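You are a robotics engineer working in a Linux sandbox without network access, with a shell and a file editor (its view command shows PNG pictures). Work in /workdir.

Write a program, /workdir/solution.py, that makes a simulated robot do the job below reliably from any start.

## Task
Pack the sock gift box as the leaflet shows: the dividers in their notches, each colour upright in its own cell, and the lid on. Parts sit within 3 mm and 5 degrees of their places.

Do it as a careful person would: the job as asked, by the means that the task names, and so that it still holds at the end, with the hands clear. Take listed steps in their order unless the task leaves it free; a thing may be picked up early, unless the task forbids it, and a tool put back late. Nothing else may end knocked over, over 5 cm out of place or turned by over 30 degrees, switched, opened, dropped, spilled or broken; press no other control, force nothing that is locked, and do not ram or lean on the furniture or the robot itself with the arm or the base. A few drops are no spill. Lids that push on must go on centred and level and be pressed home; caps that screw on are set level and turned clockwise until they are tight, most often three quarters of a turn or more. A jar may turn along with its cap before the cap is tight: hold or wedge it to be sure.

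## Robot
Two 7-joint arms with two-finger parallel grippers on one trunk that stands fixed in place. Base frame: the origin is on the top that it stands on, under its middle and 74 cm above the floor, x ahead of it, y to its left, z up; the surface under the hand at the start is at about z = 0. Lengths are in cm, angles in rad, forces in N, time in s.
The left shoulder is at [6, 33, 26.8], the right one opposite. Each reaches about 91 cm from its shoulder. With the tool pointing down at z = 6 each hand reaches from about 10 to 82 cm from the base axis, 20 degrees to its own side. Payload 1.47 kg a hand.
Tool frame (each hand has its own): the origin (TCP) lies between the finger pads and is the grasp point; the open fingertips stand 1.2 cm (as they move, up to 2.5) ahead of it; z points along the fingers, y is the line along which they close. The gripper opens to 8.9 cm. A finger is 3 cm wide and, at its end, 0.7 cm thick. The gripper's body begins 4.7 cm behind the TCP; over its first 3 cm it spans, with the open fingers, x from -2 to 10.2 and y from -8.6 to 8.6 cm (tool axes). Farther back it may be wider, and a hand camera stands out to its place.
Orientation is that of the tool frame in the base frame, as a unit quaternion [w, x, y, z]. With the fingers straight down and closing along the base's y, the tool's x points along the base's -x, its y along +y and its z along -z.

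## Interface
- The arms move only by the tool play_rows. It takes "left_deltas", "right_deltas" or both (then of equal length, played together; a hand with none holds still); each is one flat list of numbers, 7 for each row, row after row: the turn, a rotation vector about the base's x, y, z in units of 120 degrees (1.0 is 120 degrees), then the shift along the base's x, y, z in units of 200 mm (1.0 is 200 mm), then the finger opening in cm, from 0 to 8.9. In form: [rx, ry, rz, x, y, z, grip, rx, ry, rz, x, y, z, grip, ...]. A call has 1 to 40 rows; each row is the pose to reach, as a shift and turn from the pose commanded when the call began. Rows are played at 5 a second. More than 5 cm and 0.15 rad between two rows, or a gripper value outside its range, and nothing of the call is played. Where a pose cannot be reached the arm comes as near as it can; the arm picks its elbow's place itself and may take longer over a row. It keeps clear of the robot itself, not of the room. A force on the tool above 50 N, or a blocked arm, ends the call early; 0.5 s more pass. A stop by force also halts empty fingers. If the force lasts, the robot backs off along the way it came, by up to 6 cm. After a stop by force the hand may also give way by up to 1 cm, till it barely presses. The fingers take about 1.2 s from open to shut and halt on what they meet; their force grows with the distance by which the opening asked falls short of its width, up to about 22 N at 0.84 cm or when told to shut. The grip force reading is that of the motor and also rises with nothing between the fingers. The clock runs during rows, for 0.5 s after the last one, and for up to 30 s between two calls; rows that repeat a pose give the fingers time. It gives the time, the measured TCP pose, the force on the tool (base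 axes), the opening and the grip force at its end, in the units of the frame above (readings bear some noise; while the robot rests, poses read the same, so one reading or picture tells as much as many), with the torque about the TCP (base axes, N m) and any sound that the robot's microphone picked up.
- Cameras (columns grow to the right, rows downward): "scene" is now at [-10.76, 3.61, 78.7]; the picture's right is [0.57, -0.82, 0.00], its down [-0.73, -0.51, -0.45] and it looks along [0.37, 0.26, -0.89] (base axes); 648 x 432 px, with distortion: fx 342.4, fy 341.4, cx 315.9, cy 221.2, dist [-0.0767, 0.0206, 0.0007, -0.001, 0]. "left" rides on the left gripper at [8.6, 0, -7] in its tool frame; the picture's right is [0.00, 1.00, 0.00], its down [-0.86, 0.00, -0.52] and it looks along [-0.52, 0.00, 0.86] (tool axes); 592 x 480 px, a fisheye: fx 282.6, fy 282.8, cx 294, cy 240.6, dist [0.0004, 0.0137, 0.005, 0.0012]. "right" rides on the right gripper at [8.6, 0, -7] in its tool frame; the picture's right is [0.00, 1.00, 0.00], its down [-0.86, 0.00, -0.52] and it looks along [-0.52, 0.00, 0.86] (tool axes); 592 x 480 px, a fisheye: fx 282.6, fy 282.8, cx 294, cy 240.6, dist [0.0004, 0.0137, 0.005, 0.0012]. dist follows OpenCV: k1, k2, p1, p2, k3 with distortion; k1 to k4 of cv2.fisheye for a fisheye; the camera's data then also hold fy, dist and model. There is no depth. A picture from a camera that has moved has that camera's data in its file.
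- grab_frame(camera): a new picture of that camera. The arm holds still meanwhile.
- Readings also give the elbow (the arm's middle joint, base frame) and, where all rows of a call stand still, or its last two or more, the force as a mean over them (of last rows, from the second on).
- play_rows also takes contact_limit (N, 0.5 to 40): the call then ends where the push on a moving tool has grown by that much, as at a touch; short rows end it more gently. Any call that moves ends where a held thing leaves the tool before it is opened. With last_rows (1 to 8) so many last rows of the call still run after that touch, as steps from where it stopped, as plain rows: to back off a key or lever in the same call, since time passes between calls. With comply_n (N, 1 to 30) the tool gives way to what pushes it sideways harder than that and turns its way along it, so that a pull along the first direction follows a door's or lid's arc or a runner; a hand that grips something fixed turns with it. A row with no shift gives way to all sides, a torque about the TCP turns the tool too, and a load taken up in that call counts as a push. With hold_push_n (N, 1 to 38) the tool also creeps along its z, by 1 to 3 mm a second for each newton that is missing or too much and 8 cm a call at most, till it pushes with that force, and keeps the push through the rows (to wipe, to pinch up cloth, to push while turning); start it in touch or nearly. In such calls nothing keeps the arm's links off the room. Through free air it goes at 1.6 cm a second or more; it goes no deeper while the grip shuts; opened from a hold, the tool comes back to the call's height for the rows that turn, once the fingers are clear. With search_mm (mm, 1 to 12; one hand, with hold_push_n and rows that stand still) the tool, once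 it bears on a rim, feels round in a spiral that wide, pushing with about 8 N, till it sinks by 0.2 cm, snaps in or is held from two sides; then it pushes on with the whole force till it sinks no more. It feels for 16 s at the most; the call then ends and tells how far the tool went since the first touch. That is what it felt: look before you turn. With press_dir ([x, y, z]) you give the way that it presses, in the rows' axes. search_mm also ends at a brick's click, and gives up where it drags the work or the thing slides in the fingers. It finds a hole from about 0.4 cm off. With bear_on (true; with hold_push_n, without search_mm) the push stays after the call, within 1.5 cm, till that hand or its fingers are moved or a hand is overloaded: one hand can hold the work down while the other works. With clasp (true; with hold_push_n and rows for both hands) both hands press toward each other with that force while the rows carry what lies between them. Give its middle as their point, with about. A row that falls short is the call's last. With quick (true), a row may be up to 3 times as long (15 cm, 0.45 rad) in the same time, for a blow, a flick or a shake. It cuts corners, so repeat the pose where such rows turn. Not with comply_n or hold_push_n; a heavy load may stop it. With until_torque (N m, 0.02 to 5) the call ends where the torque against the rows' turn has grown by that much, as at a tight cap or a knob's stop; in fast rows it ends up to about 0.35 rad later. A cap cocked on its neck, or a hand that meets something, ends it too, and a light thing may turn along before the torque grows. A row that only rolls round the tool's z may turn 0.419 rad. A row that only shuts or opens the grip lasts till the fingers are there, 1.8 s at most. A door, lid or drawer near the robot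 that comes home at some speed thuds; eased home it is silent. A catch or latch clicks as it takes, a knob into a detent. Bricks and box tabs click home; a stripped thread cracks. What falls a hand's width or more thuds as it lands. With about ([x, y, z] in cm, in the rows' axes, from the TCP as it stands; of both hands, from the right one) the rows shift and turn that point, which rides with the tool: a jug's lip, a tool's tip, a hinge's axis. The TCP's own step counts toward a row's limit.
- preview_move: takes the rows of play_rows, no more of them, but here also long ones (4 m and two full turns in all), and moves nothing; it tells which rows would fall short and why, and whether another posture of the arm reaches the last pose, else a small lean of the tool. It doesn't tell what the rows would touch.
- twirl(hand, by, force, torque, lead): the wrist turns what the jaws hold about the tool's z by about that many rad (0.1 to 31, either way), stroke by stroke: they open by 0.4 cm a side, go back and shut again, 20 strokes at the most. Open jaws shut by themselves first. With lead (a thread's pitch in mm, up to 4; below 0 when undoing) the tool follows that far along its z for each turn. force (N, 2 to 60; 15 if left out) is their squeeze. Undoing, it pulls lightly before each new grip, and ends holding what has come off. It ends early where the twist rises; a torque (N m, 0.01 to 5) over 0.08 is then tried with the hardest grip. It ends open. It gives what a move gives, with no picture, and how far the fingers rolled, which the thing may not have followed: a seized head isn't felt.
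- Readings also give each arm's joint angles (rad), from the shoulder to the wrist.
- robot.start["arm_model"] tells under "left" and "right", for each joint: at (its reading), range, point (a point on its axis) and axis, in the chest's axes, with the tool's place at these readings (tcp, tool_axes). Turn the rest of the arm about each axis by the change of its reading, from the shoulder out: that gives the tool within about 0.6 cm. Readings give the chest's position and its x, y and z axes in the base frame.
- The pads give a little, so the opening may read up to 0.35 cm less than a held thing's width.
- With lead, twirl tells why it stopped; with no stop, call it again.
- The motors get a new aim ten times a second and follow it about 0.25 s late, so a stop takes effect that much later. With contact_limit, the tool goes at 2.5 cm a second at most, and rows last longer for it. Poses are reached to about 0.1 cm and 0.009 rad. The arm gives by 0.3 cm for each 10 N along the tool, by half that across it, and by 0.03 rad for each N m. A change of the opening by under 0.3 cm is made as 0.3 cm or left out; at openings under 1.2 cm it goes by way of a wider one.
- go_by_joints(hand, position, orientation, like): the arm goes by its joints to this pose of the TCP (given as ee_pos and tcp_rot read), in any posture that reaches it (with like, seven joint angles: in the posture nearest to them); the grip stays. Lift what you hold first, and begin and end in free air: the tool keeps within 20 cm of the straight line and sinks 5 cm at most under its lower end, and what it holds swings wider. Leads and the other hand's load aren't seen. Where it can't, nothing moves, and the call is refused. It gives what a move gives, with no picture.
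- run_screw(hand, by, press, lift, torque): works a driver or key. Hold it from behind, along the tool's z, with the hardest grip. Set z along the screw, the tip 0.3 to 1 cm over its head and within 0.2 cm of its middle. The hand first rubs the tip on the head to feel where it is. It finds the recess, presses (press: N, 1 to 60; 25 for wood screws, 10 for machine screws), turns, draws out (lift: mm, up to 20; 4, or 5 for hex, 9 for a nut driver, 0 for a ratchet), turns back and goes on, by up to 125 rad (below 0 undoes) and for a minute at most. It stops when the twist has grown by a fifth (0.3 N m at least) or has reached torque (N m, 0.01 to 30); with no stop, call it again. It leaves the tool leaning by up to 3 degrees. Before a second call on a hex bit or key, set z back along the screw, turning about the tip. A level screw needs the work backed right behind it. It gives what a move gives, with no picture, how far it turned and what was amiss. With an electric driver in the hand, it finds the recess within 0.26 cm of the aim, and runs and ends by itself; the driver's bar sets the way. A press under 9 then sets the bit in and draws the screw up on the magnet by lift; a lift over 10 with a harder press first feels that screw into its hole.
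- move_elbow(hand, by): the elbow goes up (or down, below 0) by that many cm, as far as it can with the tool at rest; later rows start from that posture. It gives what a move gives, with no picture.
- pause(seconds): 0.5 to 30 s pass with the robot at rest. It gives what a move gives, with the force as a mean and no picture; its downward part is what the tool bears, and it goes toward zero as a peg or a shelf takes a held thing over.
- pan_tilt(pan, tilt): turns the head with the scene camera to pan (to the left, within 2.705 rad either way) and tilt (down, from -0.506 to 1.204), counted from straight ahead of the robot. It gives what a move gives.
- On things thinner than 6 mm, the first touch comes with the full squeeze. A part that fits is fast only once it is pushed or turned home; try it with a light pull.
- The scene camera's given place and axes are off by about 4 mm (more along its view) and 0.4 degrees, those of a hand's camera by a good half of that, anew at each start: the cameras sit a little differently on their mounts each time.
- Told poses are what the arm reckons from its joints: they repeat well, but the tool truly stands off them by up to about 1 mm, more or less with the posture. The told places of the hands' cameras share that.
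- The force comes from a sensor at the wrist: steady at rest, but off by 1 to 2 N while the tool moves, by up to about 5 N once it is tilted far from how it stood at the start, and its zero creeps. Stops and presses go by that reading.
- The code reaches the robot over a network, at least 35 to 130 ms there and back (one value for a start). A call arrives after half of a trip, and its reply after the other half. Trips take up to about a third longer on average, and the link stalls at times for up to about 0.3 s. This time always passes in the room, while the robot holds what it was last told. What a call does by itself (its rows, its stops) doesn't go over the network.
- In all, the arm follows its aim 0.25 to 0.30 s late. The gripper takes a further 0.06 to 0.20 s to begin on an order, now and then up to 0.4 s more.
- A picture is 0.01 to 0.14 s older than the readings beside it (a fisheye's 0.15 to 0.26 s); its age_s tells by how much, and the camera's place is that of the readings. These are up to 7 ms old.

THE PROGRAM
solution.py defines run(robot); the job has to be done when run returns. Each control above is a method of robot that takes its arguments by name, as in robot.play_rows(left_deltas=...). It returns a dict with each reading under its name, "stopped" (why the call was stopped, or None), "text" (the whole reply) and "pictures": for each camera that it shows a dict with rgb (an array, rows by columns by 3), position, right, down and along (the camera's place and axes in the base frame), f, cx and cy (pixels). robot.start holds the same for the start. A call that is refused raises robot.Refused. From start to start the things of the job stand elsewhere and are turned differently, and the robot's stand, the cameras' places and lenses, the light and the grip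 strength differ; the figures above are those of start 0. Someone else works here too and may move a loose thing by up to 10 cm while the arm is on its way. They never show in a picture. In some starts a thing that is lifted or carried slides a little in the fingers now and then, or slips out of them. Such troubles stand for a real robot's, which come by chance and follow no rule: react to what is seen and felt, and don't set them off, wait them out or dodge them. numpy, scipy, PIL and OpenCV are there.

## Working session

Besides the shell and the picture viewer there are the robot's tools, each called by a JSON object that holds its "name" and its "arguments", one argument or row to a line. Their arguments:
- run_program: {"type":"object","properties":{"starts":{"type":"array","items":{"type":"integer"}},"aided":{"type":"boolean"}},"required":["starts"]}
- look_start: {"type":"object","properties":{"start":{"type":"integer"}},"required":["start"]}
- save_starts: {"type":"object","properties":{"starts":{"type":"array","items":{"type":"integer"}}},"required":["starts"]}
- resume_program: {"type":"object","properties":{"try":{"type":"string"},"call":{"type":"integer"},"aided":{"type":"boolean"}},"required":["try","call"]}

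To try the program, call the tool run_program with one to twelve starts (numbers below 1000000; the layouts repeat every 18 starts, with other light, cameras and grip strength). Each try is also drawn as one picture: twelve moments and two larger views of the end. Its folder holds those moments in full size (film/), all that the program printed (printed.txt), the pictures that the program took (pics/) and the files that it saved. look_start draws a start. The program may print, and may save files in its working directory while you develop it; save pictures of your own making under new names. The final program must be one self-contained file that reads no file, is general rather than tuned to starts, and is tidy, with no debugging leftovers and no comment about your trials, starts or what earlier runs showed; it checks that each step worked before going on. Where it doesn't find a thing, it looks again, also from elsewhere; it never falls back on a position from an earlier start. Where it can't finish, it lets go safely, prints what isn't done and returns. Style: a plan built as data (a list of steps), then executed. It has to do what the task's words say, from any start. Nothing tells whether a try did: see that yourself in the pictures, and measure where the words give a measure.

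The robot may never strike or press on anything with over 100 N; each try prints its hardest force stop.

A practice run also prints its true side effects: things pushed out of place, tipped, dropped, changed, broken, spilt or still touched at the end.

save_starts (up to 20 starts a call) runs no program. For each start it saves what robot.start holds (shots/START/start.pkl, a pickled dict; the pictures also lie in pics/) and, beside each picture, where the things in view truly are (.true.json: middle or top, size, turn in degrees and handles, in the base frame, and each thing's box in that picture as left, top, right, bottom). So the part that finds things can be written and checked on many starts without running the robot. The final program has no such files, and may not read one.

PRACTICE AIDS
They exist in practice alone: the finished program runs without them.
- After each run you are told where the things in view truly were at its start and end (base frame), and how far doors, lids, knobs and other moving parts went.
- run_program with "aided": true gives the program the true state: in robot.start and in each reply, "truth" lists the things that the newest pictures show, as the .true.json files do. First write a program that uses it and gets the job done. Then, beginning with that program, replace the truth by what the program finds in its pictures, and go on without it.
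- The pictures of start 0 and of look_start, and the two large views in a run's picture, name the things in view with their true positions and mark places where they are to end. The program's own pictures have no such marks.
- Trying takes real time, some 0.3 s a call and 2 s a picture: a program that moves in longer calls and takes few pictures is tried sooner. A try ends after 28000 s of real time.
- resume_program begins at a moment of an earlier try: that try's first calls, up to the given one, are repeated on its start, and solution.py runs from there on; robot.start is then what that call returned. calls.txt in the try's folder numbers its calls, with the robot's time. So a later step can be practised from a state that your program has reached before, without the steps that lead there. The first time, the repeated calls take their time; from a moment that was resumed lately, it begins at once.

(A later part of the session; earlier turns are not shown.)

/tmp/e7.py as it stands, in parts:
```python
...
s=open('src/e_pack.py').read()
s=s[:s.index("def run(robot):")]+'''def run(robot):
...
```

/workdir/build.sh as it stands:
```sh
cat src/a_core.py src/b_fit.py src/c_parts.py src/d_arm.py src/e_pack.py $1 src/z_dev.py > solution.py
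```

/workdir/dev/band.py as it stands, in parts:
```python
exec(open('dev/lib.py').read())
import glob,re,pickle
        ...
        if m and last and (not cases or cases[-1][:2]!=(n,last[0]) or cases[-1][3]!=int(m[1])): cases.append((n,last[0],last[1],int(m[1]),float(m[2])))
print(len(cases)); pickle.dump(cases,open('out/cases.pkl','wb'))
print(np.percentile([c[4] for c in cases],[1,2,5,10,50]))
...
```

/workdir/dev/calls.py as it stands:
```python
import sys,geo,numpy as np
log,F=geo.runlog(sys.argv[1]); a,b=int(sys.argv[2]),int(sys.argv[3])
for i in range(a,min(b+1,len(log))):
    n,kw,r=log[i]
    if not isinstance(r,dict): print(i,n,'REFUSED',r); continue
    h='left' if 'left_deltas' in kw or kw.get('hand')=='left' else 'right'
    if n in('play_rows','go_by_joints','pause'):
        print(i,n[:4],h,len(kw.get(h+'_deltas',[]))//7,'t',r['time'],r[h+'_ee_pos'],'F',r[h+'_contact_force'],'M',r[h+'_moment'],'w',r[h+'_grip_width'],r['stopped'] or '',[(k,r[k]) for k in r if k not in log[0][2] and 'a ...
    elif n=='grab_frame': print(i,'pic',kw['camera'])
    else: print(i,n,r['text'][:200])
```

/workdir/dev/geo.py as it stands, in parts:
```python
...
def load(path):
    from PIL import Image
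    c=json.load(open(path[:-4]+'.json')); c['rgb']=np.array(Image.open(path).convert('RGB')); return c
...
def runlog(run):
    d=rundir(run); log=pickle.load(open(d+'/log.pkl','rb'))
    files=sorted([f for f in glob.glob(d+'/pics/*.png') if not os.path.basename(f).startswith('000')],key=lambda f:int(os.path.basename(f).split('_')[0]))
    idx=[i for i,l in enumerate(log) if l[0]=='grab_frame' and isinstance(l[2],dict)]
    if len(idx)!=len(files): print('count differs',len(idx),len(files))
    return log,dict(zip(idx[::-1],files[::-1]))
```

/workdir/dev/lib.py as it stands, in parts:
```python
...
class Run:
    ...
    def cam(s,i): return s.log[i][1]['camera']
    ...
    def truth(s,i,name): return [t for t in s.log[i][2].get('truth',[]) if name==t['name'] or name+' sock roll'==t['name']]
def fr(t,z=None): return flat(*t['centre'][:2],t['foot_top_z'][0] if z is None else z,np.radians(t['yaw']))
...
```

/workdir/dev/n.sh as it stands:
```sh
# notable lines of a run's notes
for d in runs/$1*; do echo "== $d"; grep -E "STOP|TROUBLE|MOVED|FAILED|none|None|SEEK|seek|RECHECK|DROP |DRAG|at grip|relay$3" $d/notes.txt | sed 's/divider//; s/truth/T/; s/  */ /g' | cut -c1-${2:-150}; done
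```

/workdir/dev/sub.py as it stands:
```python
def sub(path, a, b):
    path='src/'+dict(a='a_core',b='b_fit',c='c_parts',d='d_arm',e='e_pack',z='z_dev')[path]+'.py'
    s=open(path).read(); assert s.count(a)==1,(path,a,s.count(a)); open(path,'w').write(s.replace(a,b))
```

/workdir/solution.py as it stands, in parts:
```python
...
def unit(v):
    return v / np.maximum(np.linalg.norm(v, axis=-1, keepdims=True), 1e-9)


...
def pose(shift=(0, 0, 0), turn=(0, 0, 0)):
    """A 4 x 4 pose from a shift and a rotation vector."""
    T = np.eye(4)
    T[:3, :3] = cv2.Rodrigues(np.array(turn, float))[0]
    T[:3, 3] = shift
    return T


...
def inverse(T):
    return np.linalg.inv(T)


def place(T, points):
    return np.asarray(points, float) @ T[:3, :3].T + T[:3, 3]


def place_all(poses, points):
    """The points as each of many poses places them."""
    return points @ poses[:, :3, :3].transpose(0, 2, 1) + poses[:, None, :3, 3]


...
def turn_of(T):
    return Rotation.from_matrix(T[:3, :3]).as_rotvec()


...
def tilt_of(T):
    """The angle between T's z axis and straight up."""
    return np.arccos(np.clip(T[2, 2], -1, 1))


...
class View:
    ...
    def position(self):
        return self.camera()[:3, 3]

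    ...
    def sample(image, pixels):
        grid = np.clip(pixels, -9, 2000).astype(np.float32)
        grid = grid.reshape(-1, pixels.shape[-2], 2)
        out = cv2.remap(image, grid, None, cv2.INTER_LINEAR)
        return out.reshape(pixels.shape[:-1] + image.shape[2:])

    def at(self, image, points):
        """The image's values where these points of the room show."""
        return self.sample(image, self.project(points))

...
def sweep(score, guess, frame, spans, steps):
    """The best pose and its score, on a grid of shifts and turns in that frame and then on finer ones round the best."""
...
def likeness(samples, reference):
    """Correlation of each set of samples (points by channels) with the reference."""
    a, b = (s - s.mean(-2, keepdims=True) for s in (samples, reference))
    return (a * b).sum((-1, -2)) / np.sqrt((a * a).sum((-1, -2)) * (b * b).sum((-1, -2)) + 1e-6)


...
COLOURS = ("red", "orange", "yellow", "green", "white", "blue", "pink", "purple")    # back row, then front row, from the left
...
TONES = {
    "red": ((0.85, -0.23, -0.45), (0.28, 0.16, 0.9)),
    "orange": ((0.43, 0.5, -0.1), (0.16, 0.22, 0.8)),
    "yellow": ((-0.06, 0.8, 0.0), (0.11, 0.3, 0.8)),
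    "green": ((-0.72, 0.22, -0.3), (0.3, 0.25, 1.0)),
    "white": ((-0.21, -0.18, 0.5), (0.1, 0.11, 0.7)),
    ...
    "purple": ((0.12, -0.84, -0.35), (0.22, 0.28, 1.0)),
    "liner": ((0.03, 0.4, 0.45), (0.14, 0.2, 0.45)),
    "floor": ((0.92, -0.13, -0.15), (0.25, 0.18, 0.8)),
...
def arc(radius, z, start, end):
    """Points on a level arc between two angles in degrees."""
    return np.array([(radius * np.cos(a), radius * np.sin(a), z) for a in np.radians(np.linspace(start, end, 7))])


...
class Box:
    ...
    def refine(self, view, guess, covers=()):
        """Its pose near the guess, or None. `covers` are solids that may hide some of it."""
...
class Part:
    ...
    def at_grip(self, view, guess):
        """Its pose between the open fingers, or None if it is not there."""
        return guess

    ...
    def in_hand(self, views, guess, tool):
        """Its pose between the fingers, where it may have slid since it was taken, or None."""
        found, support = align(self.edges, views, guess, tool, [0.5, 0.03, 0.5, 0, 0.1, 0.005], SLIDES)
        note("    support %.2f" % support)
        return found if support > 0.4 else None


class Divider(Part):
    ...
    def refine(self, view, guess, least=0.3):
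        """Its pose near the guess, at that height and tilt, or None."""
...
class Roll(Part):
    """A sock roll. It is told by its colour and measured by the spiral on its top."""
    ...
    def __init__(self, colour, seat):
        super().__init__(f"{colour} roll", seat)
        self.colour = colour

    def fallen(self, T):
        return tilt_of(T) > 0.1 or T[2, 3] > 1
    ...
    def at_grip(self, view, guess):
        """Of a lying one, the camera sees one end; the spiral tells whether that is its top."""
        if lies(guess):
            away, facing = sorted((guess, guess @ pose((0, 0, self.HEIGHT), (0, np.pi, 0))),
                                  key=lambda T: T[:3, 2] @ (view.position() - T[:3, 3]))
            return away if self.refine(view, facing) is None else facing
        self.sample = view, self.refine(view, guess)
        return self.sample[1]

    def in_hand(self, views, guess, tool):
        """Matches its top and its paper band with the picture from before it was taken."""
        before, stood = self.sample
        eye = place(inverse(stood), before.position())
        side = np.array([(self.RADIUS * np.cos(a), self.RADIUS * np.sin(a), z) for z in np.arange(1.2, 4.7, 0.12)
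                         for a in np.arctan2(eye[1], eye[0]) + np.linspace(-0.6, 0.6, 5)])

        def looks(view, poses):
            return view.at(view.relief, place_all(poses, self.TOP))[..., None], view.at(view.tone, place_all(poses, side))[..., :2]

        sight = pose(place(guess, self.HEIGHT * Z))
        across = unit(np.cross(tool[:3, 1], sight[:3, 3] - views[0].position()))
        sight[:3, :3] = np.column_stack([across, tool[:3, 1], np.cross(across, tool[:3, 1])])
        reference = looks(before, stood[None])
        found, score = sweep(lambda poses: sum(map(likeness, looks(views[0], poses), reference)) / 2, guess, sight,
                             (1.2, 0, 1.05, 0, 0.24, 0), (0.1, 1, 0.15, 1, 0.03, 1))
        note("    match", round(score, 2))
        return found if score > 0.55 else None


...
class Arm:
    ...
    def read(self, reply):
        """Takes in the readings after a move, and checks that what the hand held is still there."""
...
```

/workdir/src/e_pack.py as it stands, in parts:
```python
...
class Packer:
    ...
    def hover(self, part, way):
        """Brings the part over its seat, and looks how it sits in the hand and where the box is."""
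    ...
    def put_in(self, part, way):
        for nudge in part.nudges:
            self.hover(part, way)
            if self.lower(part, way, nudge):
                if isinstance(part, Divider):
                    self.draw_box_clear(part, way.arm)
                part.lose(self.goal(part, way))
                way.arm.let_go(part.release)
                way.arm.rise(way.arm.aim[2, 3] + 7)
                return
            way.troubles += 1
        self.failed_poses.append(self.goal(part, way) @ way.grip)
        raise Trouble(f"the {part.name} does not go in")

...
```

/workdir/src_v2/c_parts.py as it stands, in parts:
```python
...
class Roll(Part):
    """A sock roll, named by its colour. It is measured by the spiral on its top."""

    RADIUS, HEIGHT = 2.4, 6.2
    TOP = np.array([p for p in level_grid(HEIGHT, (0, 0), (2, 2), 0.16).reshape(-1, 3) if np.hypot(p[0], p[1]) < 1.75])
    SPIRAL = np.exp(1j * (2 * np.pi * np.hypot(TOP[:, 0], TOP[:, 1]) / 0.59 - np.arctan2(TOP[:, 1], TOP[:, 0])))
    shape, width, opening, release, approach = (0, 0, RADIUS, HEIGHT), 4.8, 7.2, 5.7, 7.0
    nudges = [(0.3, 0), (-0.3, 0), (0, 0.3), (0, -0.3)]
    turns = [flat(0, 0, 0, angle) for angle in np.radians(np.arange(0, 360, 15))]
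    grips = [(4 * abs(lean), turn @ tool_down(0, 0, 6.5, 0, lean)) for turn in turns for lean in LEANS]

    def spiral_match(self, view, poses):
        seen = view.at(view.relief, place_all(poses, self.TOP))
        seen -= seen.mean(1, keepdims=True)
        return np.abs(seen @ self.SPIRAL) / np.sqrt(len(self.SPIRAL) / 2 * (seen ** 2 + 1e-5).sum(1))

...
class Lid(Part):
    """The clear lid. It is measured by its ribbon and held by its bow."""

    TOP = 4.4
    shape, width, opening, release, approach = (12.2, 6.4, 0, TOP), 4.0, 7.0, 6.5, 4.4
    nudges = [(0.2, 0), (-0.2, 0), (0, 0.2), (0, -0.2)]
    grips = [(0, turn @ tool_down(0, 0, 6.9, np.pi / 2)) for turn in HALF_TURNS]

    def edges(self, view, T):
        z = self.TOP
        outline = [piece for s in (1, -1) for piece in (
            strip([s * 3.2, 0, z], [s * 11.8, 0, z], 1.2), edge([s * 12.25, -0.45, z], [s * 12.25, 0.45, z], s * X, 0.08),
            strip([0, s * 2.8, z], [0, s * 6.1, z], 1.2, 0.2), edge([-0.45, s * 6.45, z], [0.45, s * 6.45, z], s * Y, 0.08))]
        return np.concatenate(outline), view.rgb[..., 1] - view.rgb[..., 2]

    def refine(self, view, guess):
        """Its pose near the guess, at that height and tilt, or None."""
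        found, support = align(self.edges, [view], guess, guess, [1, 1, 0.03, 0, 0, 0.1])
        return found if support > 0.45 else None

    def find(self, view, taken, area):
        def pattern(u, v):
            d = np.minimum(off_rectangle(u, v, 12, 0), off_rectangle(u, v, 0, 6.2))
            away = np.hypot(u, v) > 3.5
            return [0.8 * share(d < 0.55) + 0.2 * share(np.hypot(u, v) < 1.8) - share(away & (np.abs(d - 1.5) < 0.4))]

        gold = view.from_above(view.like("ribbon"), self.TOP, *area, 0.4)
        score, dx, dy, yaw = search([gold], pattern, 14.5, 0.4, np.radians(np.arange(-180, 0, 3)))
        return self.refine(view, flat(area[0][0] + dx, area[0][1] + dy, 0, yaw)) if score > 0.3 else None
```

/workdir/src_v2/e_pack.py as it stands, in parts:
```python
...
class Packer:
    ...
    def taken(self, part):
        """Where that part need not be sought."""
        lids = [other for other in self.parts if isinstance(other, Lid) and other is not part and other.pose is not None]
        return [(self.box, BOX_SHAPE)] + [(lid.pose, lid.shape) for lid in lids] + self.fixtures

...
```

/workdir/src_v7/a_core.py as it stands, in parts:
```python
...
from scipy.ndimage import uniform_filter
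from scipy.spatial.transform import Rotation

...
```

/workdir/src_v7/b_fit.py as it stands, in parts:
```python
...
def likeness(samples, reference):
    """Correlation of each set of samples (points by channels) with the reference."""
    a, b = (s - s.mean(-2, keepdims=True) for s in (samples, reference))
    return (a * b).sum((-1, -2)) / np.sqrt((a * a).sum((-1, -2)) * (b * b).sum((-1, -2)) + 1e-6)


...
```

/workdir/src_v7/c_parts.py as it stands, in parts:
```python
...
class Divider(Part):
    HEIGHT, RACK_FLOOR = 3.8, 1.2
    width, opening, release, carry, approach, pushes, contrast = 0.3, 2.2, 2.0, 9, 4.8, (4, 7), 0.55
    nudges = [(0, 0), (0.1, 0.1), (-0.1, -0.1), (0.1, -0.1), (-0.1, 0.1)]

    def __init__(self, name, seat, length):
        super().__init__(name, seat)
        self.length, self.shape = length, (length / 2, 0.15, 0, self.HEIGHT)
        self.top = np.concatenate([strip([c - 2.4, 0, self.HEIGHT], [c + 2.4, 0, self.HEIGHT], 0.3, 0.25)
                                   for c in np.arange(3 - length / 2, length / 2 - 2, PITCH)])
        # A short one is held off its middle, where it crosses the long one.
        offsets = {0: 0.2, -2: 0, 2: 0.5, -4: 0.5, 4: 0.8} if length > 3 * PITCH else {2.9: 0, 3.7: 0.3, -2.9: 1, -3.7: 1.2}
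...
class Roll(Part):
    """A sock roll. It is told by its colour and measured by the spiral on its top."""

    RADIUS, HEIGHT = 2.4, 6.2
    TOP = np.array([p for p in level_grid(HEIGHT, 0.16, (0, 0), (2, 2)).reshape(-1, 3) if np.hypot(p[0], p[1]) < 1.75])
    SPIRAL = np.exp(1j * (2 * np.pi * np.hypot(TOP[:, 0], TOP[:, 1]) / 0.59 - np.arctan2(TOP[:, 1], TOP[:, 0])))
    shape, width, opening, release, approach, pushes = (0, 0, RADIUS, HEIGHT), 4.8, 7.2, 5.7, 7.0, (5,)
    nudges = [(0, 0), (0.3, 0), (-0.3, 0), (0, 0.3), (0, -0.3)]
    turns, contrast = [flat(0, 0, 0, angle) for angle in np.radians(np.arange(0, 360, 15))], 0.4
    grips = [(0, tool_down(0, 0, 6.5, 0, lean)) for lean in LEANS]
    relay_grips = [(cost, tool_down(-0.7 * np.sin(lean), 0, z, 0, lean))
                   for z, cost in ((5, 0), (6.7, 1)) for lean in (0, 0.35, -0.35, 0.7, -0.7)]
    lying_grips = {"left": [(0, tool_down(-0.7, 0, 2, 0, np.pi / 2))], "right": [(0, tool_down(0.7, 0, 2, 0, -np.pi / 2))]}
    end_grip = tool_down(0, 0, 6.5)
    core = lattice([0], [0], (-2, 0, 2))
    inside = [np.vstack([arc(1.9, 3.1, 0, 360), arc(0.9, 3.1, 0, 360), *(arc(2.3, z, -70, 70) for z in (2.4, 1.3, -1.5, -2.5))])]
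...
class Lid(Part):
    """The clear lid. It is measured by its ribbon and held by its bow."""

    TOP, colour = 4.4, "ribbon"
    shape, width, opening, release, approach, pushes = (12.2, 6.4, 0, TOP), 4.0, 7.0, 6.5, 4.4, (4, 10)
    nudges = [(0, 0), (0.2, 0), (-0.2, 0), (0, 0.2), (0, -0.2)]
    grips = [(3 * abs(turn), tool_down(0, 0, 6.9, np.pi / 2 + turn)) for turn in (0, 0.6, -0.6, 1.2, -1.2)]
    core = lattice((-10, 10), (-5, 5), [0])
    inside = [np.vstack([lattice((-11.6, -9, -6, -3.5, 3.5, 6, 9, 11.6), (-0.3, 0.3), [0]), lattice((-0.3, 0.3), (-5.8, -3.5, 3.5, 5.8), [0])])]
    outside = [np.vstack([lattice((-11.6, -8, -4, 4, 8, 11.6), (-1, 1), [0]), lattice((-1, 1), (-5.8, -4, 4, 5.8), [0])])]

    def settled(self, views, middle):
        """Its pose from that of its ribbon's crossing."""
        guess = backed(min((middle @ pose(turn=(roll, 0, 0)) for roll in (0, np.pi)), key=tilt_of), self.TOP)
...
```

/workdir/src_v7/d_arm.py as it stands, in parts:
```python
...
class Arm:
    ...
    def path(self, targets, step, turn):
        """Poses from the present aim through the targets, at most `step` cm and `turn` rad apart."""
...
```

View /workdir/out/z.png

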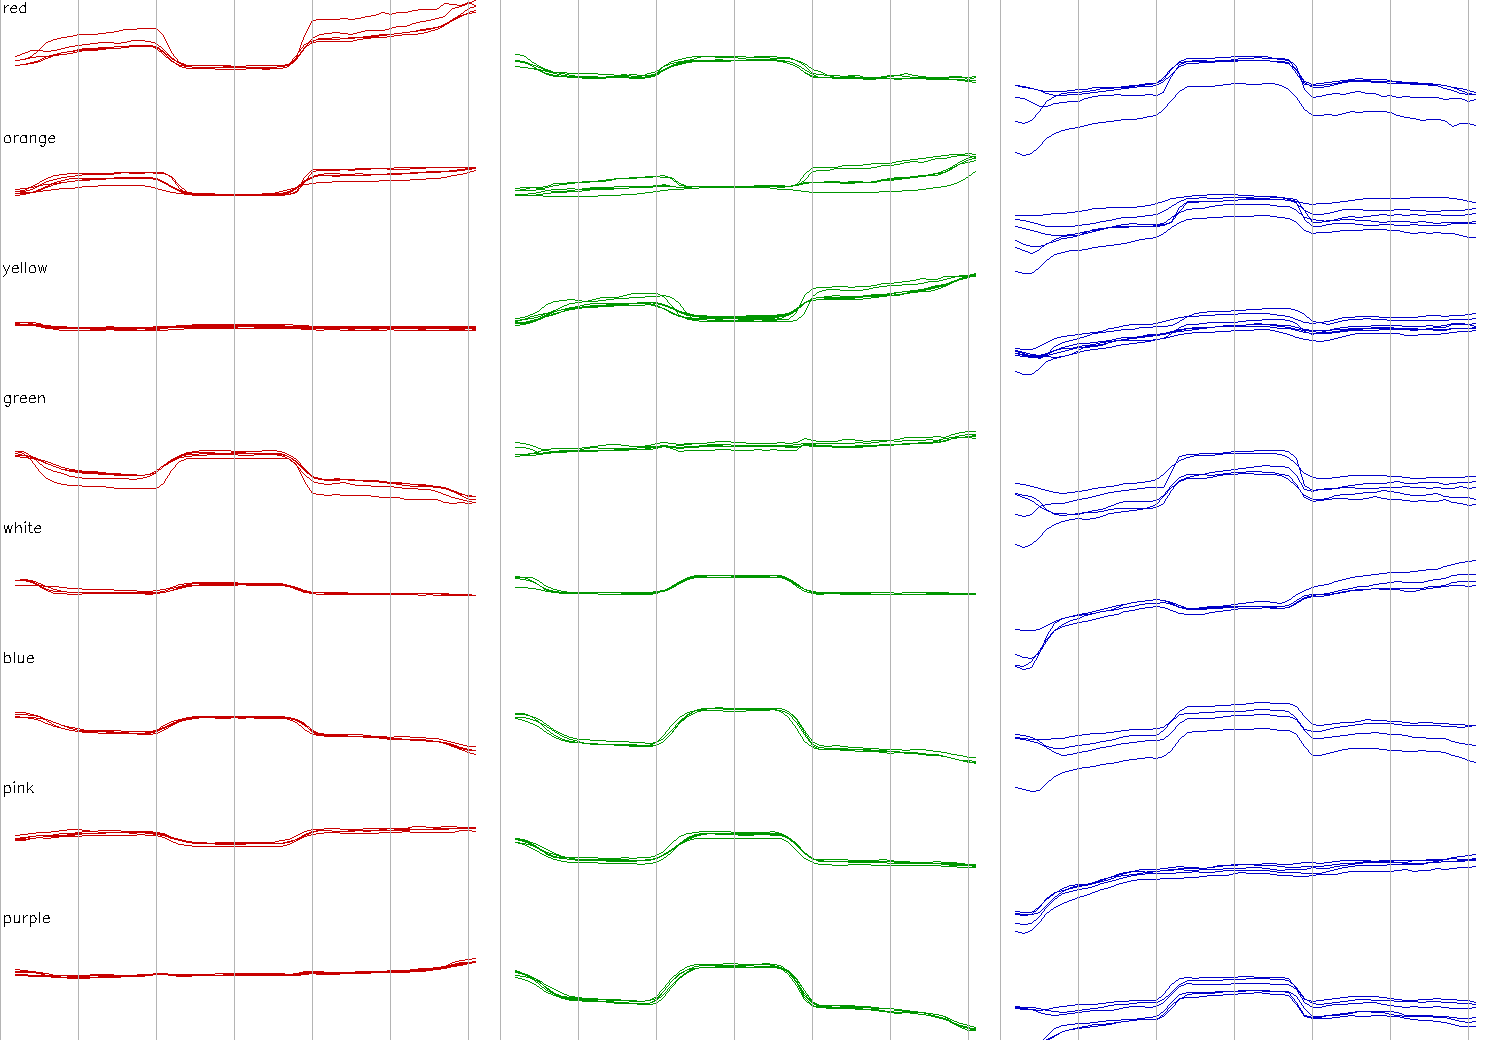

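```bash
cd /workdir; cp solution.py out/old.py; python - <<'E'
exec(open('dev/sub.py').read())
sub('c','''        """Matches its top and its paper band with the picture from before it was taken."""
        before, stood = self.sample
        eye = place(inverse(stood), before.position())
        side = np.array([(self.RADIUS * np.cos(a), self.RADIUS * np.sin(a), z) for z in np.arange(1.2, 4.7, 0.12)
                         for a in np.arctan2(eye[1], eye[0]) + np.linspace(-0.6, 0.6, 5)])

        def looks(view, poses):
            return view.at(view.relief, place_all(poses, self.TOP))[..., None], view.at(view.tone, place_all(poses, side))[..., :2]

        sight = pose(place(guess, self.HEIGHT * Z))
        across = unit(np.cross(tool[:3, 1], sight[:3, 3] - views[0].position()))
        sight[:3, :3] = np.column_stack([across, tool[:3, 1], np.cross(across, tool[:3, 1])])
        reference = looks(before, stood[None])
        found, score = sweep(lambda poses: sum(map(likeness, looks(views[0], poses), reference)) / 2, guess, sight,
                             (1.2, 0, 1.05, 0, 0.24, 0), (0.1, 1, 0.15, 1, 0.03, 1))
''','''        """Matches its top with the picture from before it was taken, and its side with where the paper band runs."""
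        view, eye = views[0], place(inverse(guess), views[0].position())
        bearing = np.degrees(np.arctan2(eye[1], eye[0]))
        side = np.vstack([arc(self.RADIUS, z, bearing - 34, bearing + 34) for z in np.arange(1.4, 4.7, 0.12)])
        paper = np.clip(0.5 + (0.85 - np.abs(side[:, 2:] - 3.02)) / 0.3, 0, 1) * np.subtract(TONES["paper"][0], TONES[self.colour][0])[:2]

        def match(poses):
            return (likeness(view.at(view.relief, place_all(poses, self.TOP))[..., None], self.top_relief[:, None]) +
                    likeness(view.at(view.tone, place_all(poses, side))[..., :2], paper)) / 2

        sight = pose(place(guess, self.HEIGHT * Z))
        across = unit(np.cross(tool[:3, 1], sight[:3, 3] - view.position()))
        sight[:3, :3] = np.column_stack([across, tool[:3, 1], np.cross(across, tool[:3, 1])])
        found, score = sweep(match, guess, sight, (1.2, 0, 1.05, 0, 0.24, 0), (0.1, 1, 0.15, 1, 0.03, 1))
''')
sub('c','''        self.sample = view, self.refine(view, guess)
        return self.sample[1]
''','''        found = self.refine(view, guess)
        self.top_relief = None if found is None else view.at(view.relief, place(found, self.TOP))
        return found
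''')
sub('c','''    "liner": (''','''    "paper": ((-0.04, 0.14, 0.0), (0.1, 0.1, 0.8)),
    "liner": (''')
sub('c','''        self.colour = colour

''','''        self.colour, self.top_relief = colour, None

''')
E
sh build.sh; cat > dev/tband.py <<'E'
exec(open('dev/lib.py').read())
import pickle
cases=pickle.load(open('out/cases.pkl','rb')); out=[]; last=None
class N:
    def __call__(s,*a):
        if 'match' in a[0]: s.m=a[1]
note=N()
for n,i,col,j,m in cases:
    if last!=n: R=Run(n); last=n
    v=R.view(i); t=R.truth(i,col); t2=R.truth(j,col)
    if not t or not t2 or R.cam(i)!=R.cam(j): continue
    r=Roll(col,np.eye(4)); P=r.at_grip(v,fr(t[0]))
    if P is None: continue
    h=R.cam(i); held=inverse(R.tool(i+1,h))@P; held=pose((0,-place(held,[0,0,6.5])[1],0))@held
    tool=R.tool(j); F=r.in_hand([R.view(j)],tool@held,tool)
    if F is None: print(n,j,col,'none',note.m); continue
    e=(place(F,[0,0,3.1])-t2[0]['centre'])@tool[:3,:3]
    out.append([*e,np.degrees(tilt_of(F))-t2[0]['tilt'],note.m,COLOURS.index(col),np.degrees(turn_of(inverse(tool)@F@inverse(held))[1])])
    if note.m<.7 or abs(e).max()>.2: print(n,j,col,np.array(out[-1]))
out=np.array(out); print(len(out)); print(out.mean(0),out.std(0)); print(np.percentile(out[:,4],[0,2,10,50]))
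for k in range(8): print(COLOURS[k],out[out[:,5]==k].mean(0),out[out[:,5]==k].std(0))
E
(SOL=out/old.py python dev/tband.py > out/o1.txt 2>&1 &) ; python dev/tband.py; sleep 20; cat out/o1.txt
```

```text
024_40 304 purple [0.266 0.038 0.043 0.417 0.91  7.    0.481]
024_41 232 orange [ 0.288 -0.072 -0.13   4.271  0.62   1.     3.85 ]
024_47 168 red [ 0.263 -0.001 -0.014  0.229  0.89   0.     0.069]
024_48 230 orange [ 0.413 -0.007 -0.16   2.915  0.55   1.     3.231]
033_62 276 orange none 0.54
033_63 563 orange [-0.084 -0.008 -0.042  0.18   0.56   1.    -0.138]
033_66 301 orange [ 0.537  0.044 -0.129  4.629  0.59   1.     4.4  ]
033_68 240 orange [ 0.392  0.02  -0.21   3.446  0.58   1.     3.507]
033_69 251 yellow [ 0.167 -0.01  -0.016  0.415  0.68   2.     0.   ]
033_69 332 yellow [ 0.224 -0.039 -0.044  0.522  0.74   2.    -0.344]
174
[ 0.038 -0.001  0.005  0.316  0.863  2.741 -0.002] [0.092 0.04  0.047 0.636 0.072 2.343 0.656]
[0.55  0.604 0.783 0.88 ]
red [ 0.003  0.008  0.015  0.105  0.868  0.    -0.059] [0.056 0.043 0.034 0.384 0.04  0.    0.29 ]
orange [ 0.092 -0.012 -0.021  0.924  0.749  1.     0.612] [0.177 0.046 0.082 1.518 0.104 0.    1.602]
yellow [ 0.069 -0.008  0.001  0.356  0.832  2.    -0.211] [0.075 0.032 0.036 0.229 0.058 0.    0.354]
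green [ 0.042 -0.009 -0.012  0.296  0.885  3.     0.089] [0.072 0.032 0.037 0.104 0.04  0.    0.252]
white [ 0.024 -0.003  0.024  0.236  0.897  4.    -0.193] [0.069 0.043 0.045 0.257 0.025 0.    0.171]
blue [ 0.027  0.013  0.01   0.266  0.905  5.    -0.046] [0.047 0.044 0.035 0.357 0.03  0.    0.35 ]
pink [ 0.012 -0.007  0.001  0.187  0.913  6.    -0.186] [0.065 0.033 0.042 0.416 0.04  0.    0.231]
purple [0.049 0.006 0.013 0.322 0.905 7.    0.128] [0.083 0.029 0.04  0.173 0.023 0.    0.248]
024_40 304 purple [0.249 0.038 0.062 0.672 0.93  7.    0.756]
024_47 168 red [ 0.244 -0.001  0.001  0.229  0.9    0.     0.069]
024_47 295 pink [ 0.201 -0.062  0.007  0.283  0.96   6.    -0.138]
033_63 196 red [-0.601 -0.018  0.271  3.937  0.72   0.    -4.125]
033_63 198 red [-0.596  0.019  0.366 -3.516  0.72   0.    -3.369]
033_63 229 red [-0.598  0.05   0.462  3.713  0.76   0.    -3.713]
033_63 231 red [-0.645 -0.032  0.444 -3.94   0.77   0.    -3.85 ]
033_63 235 red [-0.649 -0.002  0.373 -3.76   0.76   0.    -3.575]
033_63 265 red [-0.272  0.036  0.16   1.801  0.8    0.    -1.719]
033_63 295 red [-0.367  0.036  0.241  2.465  0.8    0.    -2.544]
033_63 297 red [-0.438 -0.048  0.217 -2.854  0.76   0.    -2.956]
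033_63 327 red [-0.201  0.026  0.139  1.939  0.8    0.    -1.856]
033_63 360 red [-0.334 -0.08   0.303  2.344  0.74   0.    -2.338]
033_63 362 red [-0.35   0.031  0.251 -2.773  0.8    0.    -2.613]
033_63 392 red [-0.226  0.03   0.216  1.856  0.76   0.    -1.856]
033_63 394 red [-0.228 -0.024  0.194 -1.8    0.75   0.    -1.719]
033_63 424 red [-0.373  0.051  0.257  2.2    0.77   0.    -2.2  ]
033_63 426 red [-0.284  0.031  0.156 -1.583  0.78   0.    -2.2  ]
033_63 462 red [-0.388  0.036  0.201  1.87   0.77   0.    -1.788]
033_63 464 red [-0.341  0.051  0.19  -1.55   0.79   0.    -2.2  ]
033_63 494 red [-0.206 -0.05   0.075  1.306  0.78   0.    -1.306]
033_63 525 red [-0.44  -0.044  0.245  2.627  0.81   0.    -2.544]
033_63 527 red [-0.431  0.046  0.28  -2.49   0.77   0.    -2.544]
033_63 531 red [-0.373  0.046  0.232 -2.608  0.81   0.    -2.681]
033_63 894 yellow [ 0.218 -0.033 -0.078  1.146  0.73   2.     1.581]
033_69 243 yellow none 0.31
033_69 251 yellow none 0.27
033_69 287 yellow none 0.36
033_69 296 yellow none 0.36
033_69 332 yellow none 0.39
033_70 336 yellow none 0.52
033_70 344 yellow none 0.52
033_70 381 yellow none 0.54
033_70 389 yellow none 0.53
033_70 426 yellow none 0.54
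165
[-0.034  0.     0.045  0.196  0.883  2.776 -0.344] [0.165 0.041 0.096 1.001 0.06  2.403 0.941]
[0.72  0.743 0.78  0.9  ]
red [-0.203  0.008  0.138  0.08   0.829  0.    -1.335] [0.221 0.043 0.132 1.892 0.07  0.    1.341]
orange [ 0.016 -0.008  0.009  0.169  0.879  1.     0.046] [0.087 0.048 0.058 0.333 0.048 0.    0.325]
yellow [ 0.05  -0.007  0.011  0.295  0.887  2.     0.072] [0.083 0.035 0.044 0.257 0.046 0.    0.449]
green [ 0.016 -0.009  0.004  0.266  0.91   3.    -0.028] [0.082 0.032 0.042 0.126 0.032 0.    0.216]
white [ 0.027 -0.003  0.027  0.259  0.9    4.    -0.046] [0.062 0.043 0.041 0.239 0.026 0.    0.251]
blue [ 0.018  0.013  0.017  0.22   0.912  5.    -0.05 ] [0.054 0.044 0.043 0.356 0.032 0.    0.26 ]
pink [ 0.011 -0.007  0.005  0.139  0.917  6.    -0.113] [0.066 0.033 0.042 0.396 0.048 0.    0.186]
purple [0.04  0.006 0.02  0.321 0.923 7.    0.128] [0.086 0.029 0.043 0.183 0.023 0.    0.251]
```

```bash
cd /workdir; python - <<'E'
exec(open('dev/sub.py').read())
sub('c','''        side = np.vstack([arc(self.RADIUS, z, bearing - 34, bearing + 34) for z in np.arange(1.4, 4.7, 0.12)])
        paper = np.clip(0.5 + (0.85 - np.abs(side[:, 2:] - 3.02)) / 0.3, 0, 1) * np.subtract(TONES["paper"][0], TONES[self.colour][0])[:2]

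        def match(poses):
            return (likeness(view.at(view.relief, place_all(poses, self.TOP))[..., None], self.top_relief[:, None]) +
                    likeness(view.at(view.tone, place_all(poses, side))[..., :2], paper)) / 2
''','''        side = np.vstack([arc(self.RADIUS, 3.02 + z, bearing - 34, bearing + 34) for z in np.linspace(-1.6, 1.6, 27)])
        paper = np.clip(0.5 + (0.85 - np.abs(side[:, 2] - 3.02)) / 0.3, 0, 1)

        def match(poses):
            return (likeness(view.at(view.relief, place_all(poses, self.TOP))[..., None], self.top_relief) +
                    likeness(detrend(view.at(view.tone, place_all(poses, side))[..., :2], axis=1), paper)) / 2
''')
sub('c','''    "paper": ((-0.04, 0.14, 0.0), (0.1, 0.1, 0.8)),
''','')
sub('b','''    """Correlation of each set of samples (points by channels) with the reference."""
    a, b = (s - s.mean(-2, keepdims=True) for s in (samples, reference))
    return (a * b).sum((-1, -2)) / np.sqrt((a * a).sum((-1, -2)) * (b * b).sum((-1, -2)) + 1e-6)
''','''    """How closely each set of samples (points by channels) follows the reference, from 0 to 1."""
    a, b = samples - samples.mean(-2, keepdims=True), unit(reference - reference.mean())
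    return np.linalg.norm(b @ a, axis=-1) / np.sqrt((a * a).sum((-1, -2)) + 1e-6)
''')
sub('a','''from scipy.spatial''','''from scipy.signal import detrend
from scipy.spatial''')
E
grep -n likeness src/*.py; sh build.sh; python dev/tband.py
```

```text
src/b_fit.py:157:def likeness(samples, reference):
src/c_parts.py:428:            return (likeness(view.at(view.relief, place_all(poses, self.TOP))[..., None], self.top_relief) +
src/c_parts.py:429:                    likeness(detrend(view.at(view.tone, place_all(poses, side))[..., :2], axis=1), paper)) / 2
024_40 304 purple [0.249 0.038 0.062 0.672 0.92  7.    0.756]
024_47 168 red [ 0.226 -0.001  0.017  0.229  0.91   0.     0.069]
175
[ 0.014 -0.001  0.019  0.254  0.891  2.731 -0.107] [0.07  0.04  0.042 0.345 0.044 2.34  0.319]
[0.7   0.755 0.84  0.9  ]
red [-0.015  0.008  0.027  0.112  0.891  0.    -0.118] [0.053 0.043 0.034 0.387 0.034 0.    0.266]
orange [ 0.019 -0.008  0.01   0.289  0.882  1.     0.026] [0.072 0.048 0.053 0.433 0.037 0.    0.406]
yellow [ 0.038 -0.008  0.023  0.408  0.854  2.    -0.288] [0.076 0.032 0.036 0.256 0.058 0.    0.35 ]
green [ 0.028 -0.009 -0.002  0.317  0.905  3.     0.053] [0.075 0.032 0.039 0.114 0.033 0.    0.263]
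white [ 0.024 -0.003  0.025  0.223  0.898  4.    -0.174] [0.068 0.043 0.046 0.25  0.025 0.    0.16 ]
blue [ 0.007  0.013  0.025  0.245  0.907  5.    -0.087] [0.044 0.044 0.035 0.343 0.031 0.    0.309]
pink [ 0.004 -0.007  0.009  0.191  0.917  6.    -0.19 ] [0.066 0.033 0.044 0.42  0.038 0.    0.233]
purple [0.032 0.006 0.025 0.331 0.914 7.    0.083] [0.084 0.029 0.042 0.196 0.024 0.    0.248]
```

```bash
cd /workdir; python - <<'E'
exec(open('dev/sub.py').read())
sub('e','''        for nudge in part.nudges:
            self.hover(part, way)''','''        """If it stops short, it may just have slid in the fingers, so the second try only looks again; later ones are nudged."""
        for nudge in [(0, 0), (0, 0), *part.nudges]:
            self.hover(part, way)''')
sub('c','''nudges = [(0, 0), (0.1, 0.1)''','''nudges = [(0.1, 0.1)''')
sub('c','''nudges = [(0, 0), (0.3, 0)''','''nudges = [(0.3, 0)''')
sub('c','''nudges = [(0, 0), (0.2, 0)''','''nudges = [(0.2, 0)''')
E
sed -n '/^15[0-9] red/,/^240/p' runs/033_start63/notes.txt | grep -v "box \[" | cut -c1-200 | head -40; for s in 62 66 67 71; do sh dev/n.sh 033_start$s 170 "|SLIP| cost |LAY|DRAG" | tail -22; done
```

```text
156 red roll right cost 1.2  
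159     spiral 0.81 red [ 0.96 -0.24 -0.62]
162     spiral 0.79 red [ 0.72 -0.24 -0.68]
164 DROP red roll 1 13 [29.63, 24.27, 14.31]
165 SLIP red roll right [29.63 24.27 14.31]
165 TROUBLE the red roll slipped from the fingers
182     spiral 0.65 red [ 0.83 -0.28 -0.34]
182     spiral 0.74 red [ 0.79 -0.27 -0.34]
182     spiral 0.81 red [ 0.94 -0.24 -0.55]
182     spiral 0.65 red [ 0.83 -0.28 -0.34]
182     spiral 0.74 red [ 0.79 -0.27 -0.34]
182     spiral 0.8 red [ 0.94 -0.24 -0.55]
182   SEEK red roll [29.63 24.27 14.31] (([32.26, 16.71,  3.1 ]), 0) truth [([32.1, 16.8, 3.1], -105.0, 0)]
185 red roll left cost 1.3  
188     spiral 0.81 red [ 0.84 -0.28 -0.45]
191     spiral 0.79 red [ 0.68 -0.28 -0.75]
196     match 0.72
196   SLID [-0.35  0.    0.33] -3.6 err [ 0.56  0.28 -0.31] tilt 0 vs 3.5
198     match 0.72
198   SLID [-0.32 -0.    0.33] -3.4 err [ 0.1   0.09 -0.01] tilt 0 vs 0.4
204     spiral 0.78 red [ 0.85 -0.27 -0.4 ]
204   check (([ 0.36, -0.34,  0.  ]), 'err [ 0.09 -0.02  0.  ] tilt 0 vs 0.0')
215     spiral 0.6 red [ 0.84 -0.27 -0.32]
215     spiral 0.75 red [ 0.91 -0.27 -0.46]
215     spiral 0.73 red [ 0.87 -0.27 -0.39]
215   SEEK red roll [26.49 30.04  0.4 ] (([26.12, 29.63,  3.5 ]), 0) truth [([25.9, 29.7, 3.5], -76.0, 0)]
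219 red roll left cost 2.2  
222     spiral 0.81 red [ 0.82 -0.27 -0.46]
225     spiral 0.8 red [ 0.68 -0.27 -0.64]
229     match 0.75
229   SLID [-0.45 -0.    0.45] -4.1 err [ 0.04 -0.64 -0.49] tilt 0 vs 3.8
231     match 0.76
231   SLID [-0.39 -0.    0.42] -4.2 err [0.06 0.08 0.02] tilt 0 vs 0.1
233   STOPPED 3.41 (0, 0) 5
235     match 0.74
235   SLID [-0.42  0.    0.42] -3.6 err [-0.01 -0.64 -0.43] tilt 4 vs 0.5
241     spiral 0.83 red [ 0.85 -0.27 -0.44]
241   check (([-0.36,  0.07,  0.  ]), 'err [ 0.03 -0.04  0.  ] tilt 0 vs 0.0')
252     spiral 0.63 red [ 0.87 -0.27 -0.34]
252     spiral 0.71 red [ 0.88 -0.27 -0.44]
507 DRAG [-1. 0.] left 0.15686959493613697
507 TROUBLE no arm reaches the green roll and its place
519 seek 0.65 2270 [0.66 0.63 0.62]
519 SEEK green roll [12.17 13.08 2.4 ] (([ 9.07, 13.15, 2.4 ]), 90) T [([9.5, 13.0, 2.4], 91.0, 90)]
535 seek 0.67 2812 [0.65 0.61 0.59 0.62 0.74]
535 SEEK green roll [ 6.59 12.86 2.4 ] (([ 9.69, 12.95, 2.4 ]), 90) T [([9.5, 13.0, 2.4], 91.0, 90)]
539 green roll right cost 0.3 relay after 1
544 at grip [ 0. -0. 6.2]
544 TROUBLE the green roll is not between the fingers as expected
556 DRAG [-1. 0.] left 0.10006761889917826
556 TROUBLE no arm reaches the green roll and its place
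568 seek 0.65 2256 [0.66 0.62 0.62]
568 SEEK green roll [12.14 13.08 2.4 ] (([ 9.04, 13.11, 2.4 ]), 90) T [([9.5, 13.0, 2.4], 91.0, 90)]
584 seek 0.66 2772 [0.64 0.62 0.6 0.62 0.74]
584 SEEK green roll [ 6.55 12.87 2.4 ] (([ 9.64, 13.08, 2.4 ]), 90) T [([9.5, 13.0, 2.4], 91.0, 90)]
588 green roll right cost 3.1 relay after 1
588 DRAG [-1. 0.] left 0.017127051286419004
593 at grip [0. 0. 6.2]
593 TROUBLE the green roll is not between the fingers as expected
605 DRAG [-1. 0.] left 0.01712705128641687
605 TROUBLE no arm reaches the green roll and its place
605 FAILED stand the green roll in its cell
490 seek 0.60 29863 [0.5 0.54 0.63]
490 SEEK white roll [33.36 31.68 1.23] (([33.95, 30.6 , 4.07]), 23) T [([34.5, 29.9, 3.1], 174.0, 180)]
501 seek 0.72 68005 [0.64 0.71 0.21 0.65 0.67]
501 SEEK white roll [34.4 29.83 3.77] (([34.54, 30.04, 6.86]), 5) T [([34.5, 29.9, 3.1], 174.0, 180)]
506 white roll left cost 1.7 after 2
510 white roll left cost 0.2 relay after 1
517 TROUBLE the grip on the white roll was 0.0 cm wide
535 seek 0.73 23290 [0.68 0.71 0.64]
535 SEEK white roll [33.69 29.21 4.14] (([33.65, 29.42, 7.24]), 4) T [([33.7, 29.2, 3.1], 174.0, 180)]
549 seek 0.75 83362 [0.62 0.79 0.59 0.53 0.66 0.73]
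549 SEEK white roll [33.6 29.07 3.85] (([33.71, 29.64, 6.9 ]), 11) T [([33.7, 29.2, 3.1], 174.0, 180)]
554 white roll left cost 1.7 after 2
557 white roll left cost 0.4 relay after 1
564 TROUBLE the grip on the white roll was 0.0 cm wide
583 seek 0.74 18483 [0.61 0.65 0.83]
583 SEEK white roll [31.98 30.84 0.81] (([32.44, 29.64, 3.63]), 25) T [([32.7, 29.0, 3.1], 173.0, 180)]
597 seek 0.77 65616 [0.81 0.6 0.48 0.7 0.48 0.79]
597 SEEK white roll [33.14 28.82 3.82] (([32.05, 29.3 , 6.68]), 23) T [([32.7, 29.0, 3.1], 173.0, 180)]
602 white roll left cost 1.7 after 2
605 white roll left cost 1.1 relay after 1
612 TROUBLE the grip on the white roll was 0.0 cm wide
612 FAILED stand the white roll in its cell
485 seek 0.84 7019 [0.89 0.9 0.71]
485 SEEK white roll [30.65 11.89 2.4 ] (([31.63, 8.95, 2.4 ]), 90) T [([31.7, 9.0, 2.4], 18.0, 90)]
499 seek 0.88 19303 [0.91 0.89 0.65 0.81 0.78 0.88]
499 SEEK white roll [32.6 5.97 2.4 ] (([31.64, 8.92, 2.4 ]), 90) T [([31.7, 9.0, 2.4], 18.0, 90)]
503 white roll right cost 4.0 relay 
503 DRAG [-2. -1.] left 0.0
520 seek 0.85 4588 [0.95 0.92 0.67]
520 SEEK white roll [31.81 5.53 2.4 ] (([30.84, 8.47, 2.4 ]), 90) T [([30.9, 8.6, 2.4], -162.0, 90)]
534 seek 0.87 21672 [0.95 0.93 0.67 0.68 0.63 0.94]
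534 SEEK white roll [31.84 5.51 2.4 ] (([30.85, 8.45, 2.4 ]), 90) T [([30.9, 8.6, 2.4], -162.0, 90)]
537 white roll right cost 3.5 relay 
537 DRAG [-2. -1.] left 0.0
554 seek 0.86 3893 [0.95 0.94 0.68]
554 SEEK white roll [31.09 5.03 2.4 ] (([30.07, 7.96, 2.4 ]), 90) T [([30.1, 8.1, 2.4], -162.0, 90)]
568 seek 0.89 17854 [0.94 0.94 0.67 0.73 0.66 0.94]
568 SEEK white roll [31.03 5.01 2.4 ] (([30.05, 7.95, 2.4 ]), 90) T [([30.1, 8.1, 2.4], -162.0, 90)]
572 white roll right cost 3.5 relay 
577 at grip [0. 0. 6.2]
577 TROUBLE the white roll is not between the fingers as expected
585 white roll right cost 0.6 relay 
594 TROUBLE it found no way there; nothing moved
594 FAILED stand the white roll in its cell
251 SEEK orange roll [20.77 10.19 2.36] (([23.44, 10.01, 3.93]), 59) T [([23.5, 10.1, 5.4], -58.0, 58)]
253 DRAG [0. 0.] left 0.0
253 TROUBLE no arm reaches the orange roll and its place
265 seek 0.49 1193 [0.54 0.47 0.37]
265 SEEK orange roll [20.92 9.17 3.01] (([23.44, 9.31, 4.8 ]), 55) T [([23.5, 10.1, 5.4], -58.0, 58)]
279 seek 0.52 3403 [0.49 0.45 0.33 0.46 0.41 0.58]
279 SEEK orange roll [21.26 10.32 2.19] (([23.75, 10.06, 4.02]), 54) T [([23.5, 10.1, 5.4], -58.0, 58)]
280 DRAG [0. 0.] left 0.0
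280 TROUBLE no arm reaches the orange roll and its place
292 seek 0.48 1126 [0.53 0.46 0.36]
292 SEEK orange roll [21.09 10.38 2.81] (([23.58, 10.42, 4.66]), 53) T [([23.5, 10.1, 5.4], -58.0, 58)]
306 seek 0.54 3538 [0.3 0.49 0.36 0.49 0.45 0.64]
306 SEEK orange roll [20.97 10.01 2.01] (([23.58, 9.94, 3.68]), 57) T [([23.5, 10.1, 5.4], -58.0, 58)]
308 DRAG [0. 0.] left 0.0
308 TROUBLE no arm reaches the orange roll and its place
320 seek 0.45 1044 [0.5 0.45 0.33]
320 SEEK orange roll [21.34 10.34 2.51] (([23.8 , 10.17, 4.39]), 53) T [([23.5, 10.1, 5.4], -58.0, 58)]
334 seek 0.53 3388 [0.3 0.45 0.32 0.49 0.45 0.6 ]
334 SEEK orange roll [20.91 10.38 2.27] (([23.49, 10.24, 3.99]), 56) T [([23.5, 10.1, 5.4], -58.0, 58)]
336 DRAG [0. 0.] left 0.0
336 TROUBLE no arm reaches the orange roll and its place
336 FAILED stand the orange roll in its cell
```

```bash
cd /workdir; python dev/calls.py 33_67 584 610 j | cut -c1-260;  sh dev/n.sh 033_start67 170 "|SLIP| cost |LAY|DRAG" | grep -E "TROUBLE|DROP"; python - <<'E'
import sys; sys.path.insert(0,'dev')
import geo
log,F=geo.runlog('33_67')
for i in range(590,600):
    if not isinstance(log[i][2],dict): print(i,log[i][:2])
print(log[593][2]['text'][:1200] if isinstance(log[593][2],dict) else '')
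E
```

```text
584 preview_move every row is in reach
585 preview_move every row is in reach
586 play right 24 t 1239.8 [29.72, 9.04, 17.01] F [0.6, 0.3, 1.0] M [-0.05, 0.08, 0.01] w 7.2   [0.225, 0.161, 0.862, 2.084, -0.147, 0.958, 2.414]
587 play right 18 t 1244.0 [29.74, 9.01, 9.1] F [0.1, 0.4, 1.1] M [-0.08, 0.01, 0.02] w 7.16   [0.278, 0.339, 0.803, 2.161, -0.346, 0.773, 2.552]
588 play right 9 t 1246.4 [29.71, 8.97, 5.54] F [0.6, 0.5, 0.7] M [-0.09, 0.09, 0.02] w 7.16   [0.335, 0.417, 0.731, 2.175, -0.431, 0.696, 2.611]
589 play right 7 t 1248.5 [29.7, 8.98, 3.06] F [0.3, -0.1, 0.9] M [0.0, 0.04, 0.02] w 7.16   [0.38, 0.475, 0.677, 2.175, -0.49, 0.646, 2.653]
590 pic right
591 play right 3 t 1250.9 [29.7, 9.0, 3.09] F [-0.1, 0.6, 1.4] M [-0.01, 0.02, 0.02] w 4.68   [0.387, 0.475, 0.674, 2.169, -0.494, 0.654, 2.658]
592 play right 11 t 1253.8 [29.68, 9.0, 10.85] F [0.8, 0.2, 0.6] M [-0.03, 0.11, 0.02] w 4.68   [0.269, 0.298, 0.82, 2.145, -0.304, 0.82, 2.527]
593 play right 25 t 1259.4 [36.9, -41.3, 28.09] F [0.4, 0.6, 0.4] M [-0.09, 0.06, 0.02] w 4.68   [-0.248, -0.546, -0.014, 2.391, -0.003, 1.293, 0.0]
594 go_by_joints REFUSED it found no way there; nothing moved
595 paus right 0 t 1261.6 [36.89, -41.27, 28.05] F [0.4, 0.4, 0.2] M [-0.06, 0.06, 0.01] w 4.68   [-0.248, -0.546, -0.014, 2.391, -0.002, 1.293, 0.0]
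596 play left 3 t 1262.8 [11.18, 62.52, 21.99] F [-1.5, -0.2, 0.4] M [0.03, -0.22, 0.0] w 0.0   [0.222, -0.44, -1.288, 2.154, 2.674, -1.164, 0.119]
597 play right 3 t 1264.0 [36.89, -41.27, 28.05] F [0.4, 0.3, 0.2] M [-0.05, 0.06, 0.01] w 4.68   [-0.248, -0.546, -0.014, 2.391, -0.002, 1.293, 0.0]
598 play right 24 t 1269.5 [29.7, 8.95, 10.88] F [0.4, 0.6, 0.2] M [-0.09, 0.07, 0.02] w 4.68   [0.278, 0.284, 0.805, 2.155, -0.283, 0.803, 2.513]
599 play right 11 t 1272.7 [29.74, 9.05, 5.59] F [0.1, 0.5, 0.3] M [-0.07, 0.02, 0.02] w 4.68   [0.36, 0.408, 0.707, 2.176, -0.414, 0.688, 2.602]
600 play right 20 t 1276.3 [29.71, 9.04, 3.09] F [0.6, 0.6, 1.5] M [-0.12, 0.06, 0.01] w 4.68 stopped in row 15 (right hand): the force on the tool changed by as much as was asked; the commanded pose now lies on the row's line, as far along as the tool got [('
601 play right 3 t 1277.7 [29.71, 9.04, 3.09] F [0.4, 0.6, 1.0] M [-0.09, 0.08, 0.01] w 5.08   [0.403, 0.464, 0.651, 2.178, -0.473, 0.637, 2.644]
602 play right 3 t 1279.3 [29.71, 9.04, 3.09] F [0.6, 0.6, 1.2] M [-0.09, 0.1, 0.01] w 6.16   [0.405, 0.464, 0.651, 2.178, -0.473, 0.637, 2.644]
603 play right 8 t 1281.6 [29.68, 9.04, 12.06] F [0.2, 0.4, 0.7] M [-0.06, 0.04, 0.01] w 6.16   [0.305, 0.251, 0.778, 2.145, -0.237, 0.829, 2.482]
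604 play right 7 t 1283.7 [29.72, 8.99, 19.05] F [0.2, 0.5, 0.9] M [-0.08, 0.02, 0.0] w 6.16   [0.269, 0.113, 0.812, 2.061, -0.096, 1.004, 2.381]
605 play right 23 t 1288.9 [36.91, -41.26, 28.02] F [0.8, 0.7, 0.9] M [-0.1, 0.12, 0.01] w 6.16   [-0.178, -0.545, -0.068, 2.391, -0.035, 1.295, 0.037]
164 TROUBLE the red roll is not where it was
194 DROP red roll 1 15 [26.69, 36.54, 14.29]
195 TROUBLE the red roll slipped from the fingers
294 DROP orange roll 0 6 [22.5, -9.66, 14.3]
295 TROUBLE the orange roll slipped from the fingers
400 DROP white roll 1 3 [29.64, 22.22, 14.26]
401 TROUBLE the white roll slipped from the fingers
441 TROUBLE the white roll is not between the fingers as expected
458 TROUBLE it found no way there; nothing moved
462 TROUBLE it found no way there; nothing moved
577 TROUBLE the white roll is not between the fingers as expected
594 TROUBLE it found no way there; nothing moved
594 ('go_by_joints', {'hand': 'right', 'position': [27.003118980717147, 14.04421543904591, 32.5], 'orientation': [-0.3820514243700897, 0.595009839529386, 0.38205142437008976, 0.5950098395293858], 'like': [1.14, 0, 0, 2.4, 0, -0.9, 0]})
time: 1259.4
left_ee_pos: [11.17, 62.52, 21.99]
left_tcp_rot: [-0.002, -0.461, 0.887, 0.002]
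left_contact_force: [-1.6, -0.1, 0.5]
left_mean force: [-1.44, -0.32, 0.56]
left_moment: [0.02, -0.24, 0.0]
left_grip_width: 0.0
left_finger_force: 14.1
left_joint angles: [0.222, -0.44, -1.288, 2.154, 2.674, -1.164, 0.119]
left_elbow: [-3.81, 40.39, 53.92]
right_ee_pos: [36.9, -41.3, 28.09]
right_tcp_rot: [-0.002, 0.992, -0.13, 0.002]
right_contact_force: [0.4, 0.6, 0.4]
right_mean force: [0.04, 0.21, 0.34]
right_moment: [-0.09, 0.06, 0.02]
right_grip_width: 4.68
right_finger_force: 22.8
right_joint angles: [-0.248, -0.546, -0.014, 2.391, -0.003, 1.293, 0.0]
right_elbow: [-4.41, -30.4, 54.6]
right joints allow a turn about the tool's z of: [4.363, -4.363]
chest position: [0.0, -0.02, 26.81]
chest axes: [[1.0, 0.0, 0.0], [0.0, 1.0, 0.0], [0.0, 0.0, 1.0]]
head pan, tilt: [0.401, 1.098]
```

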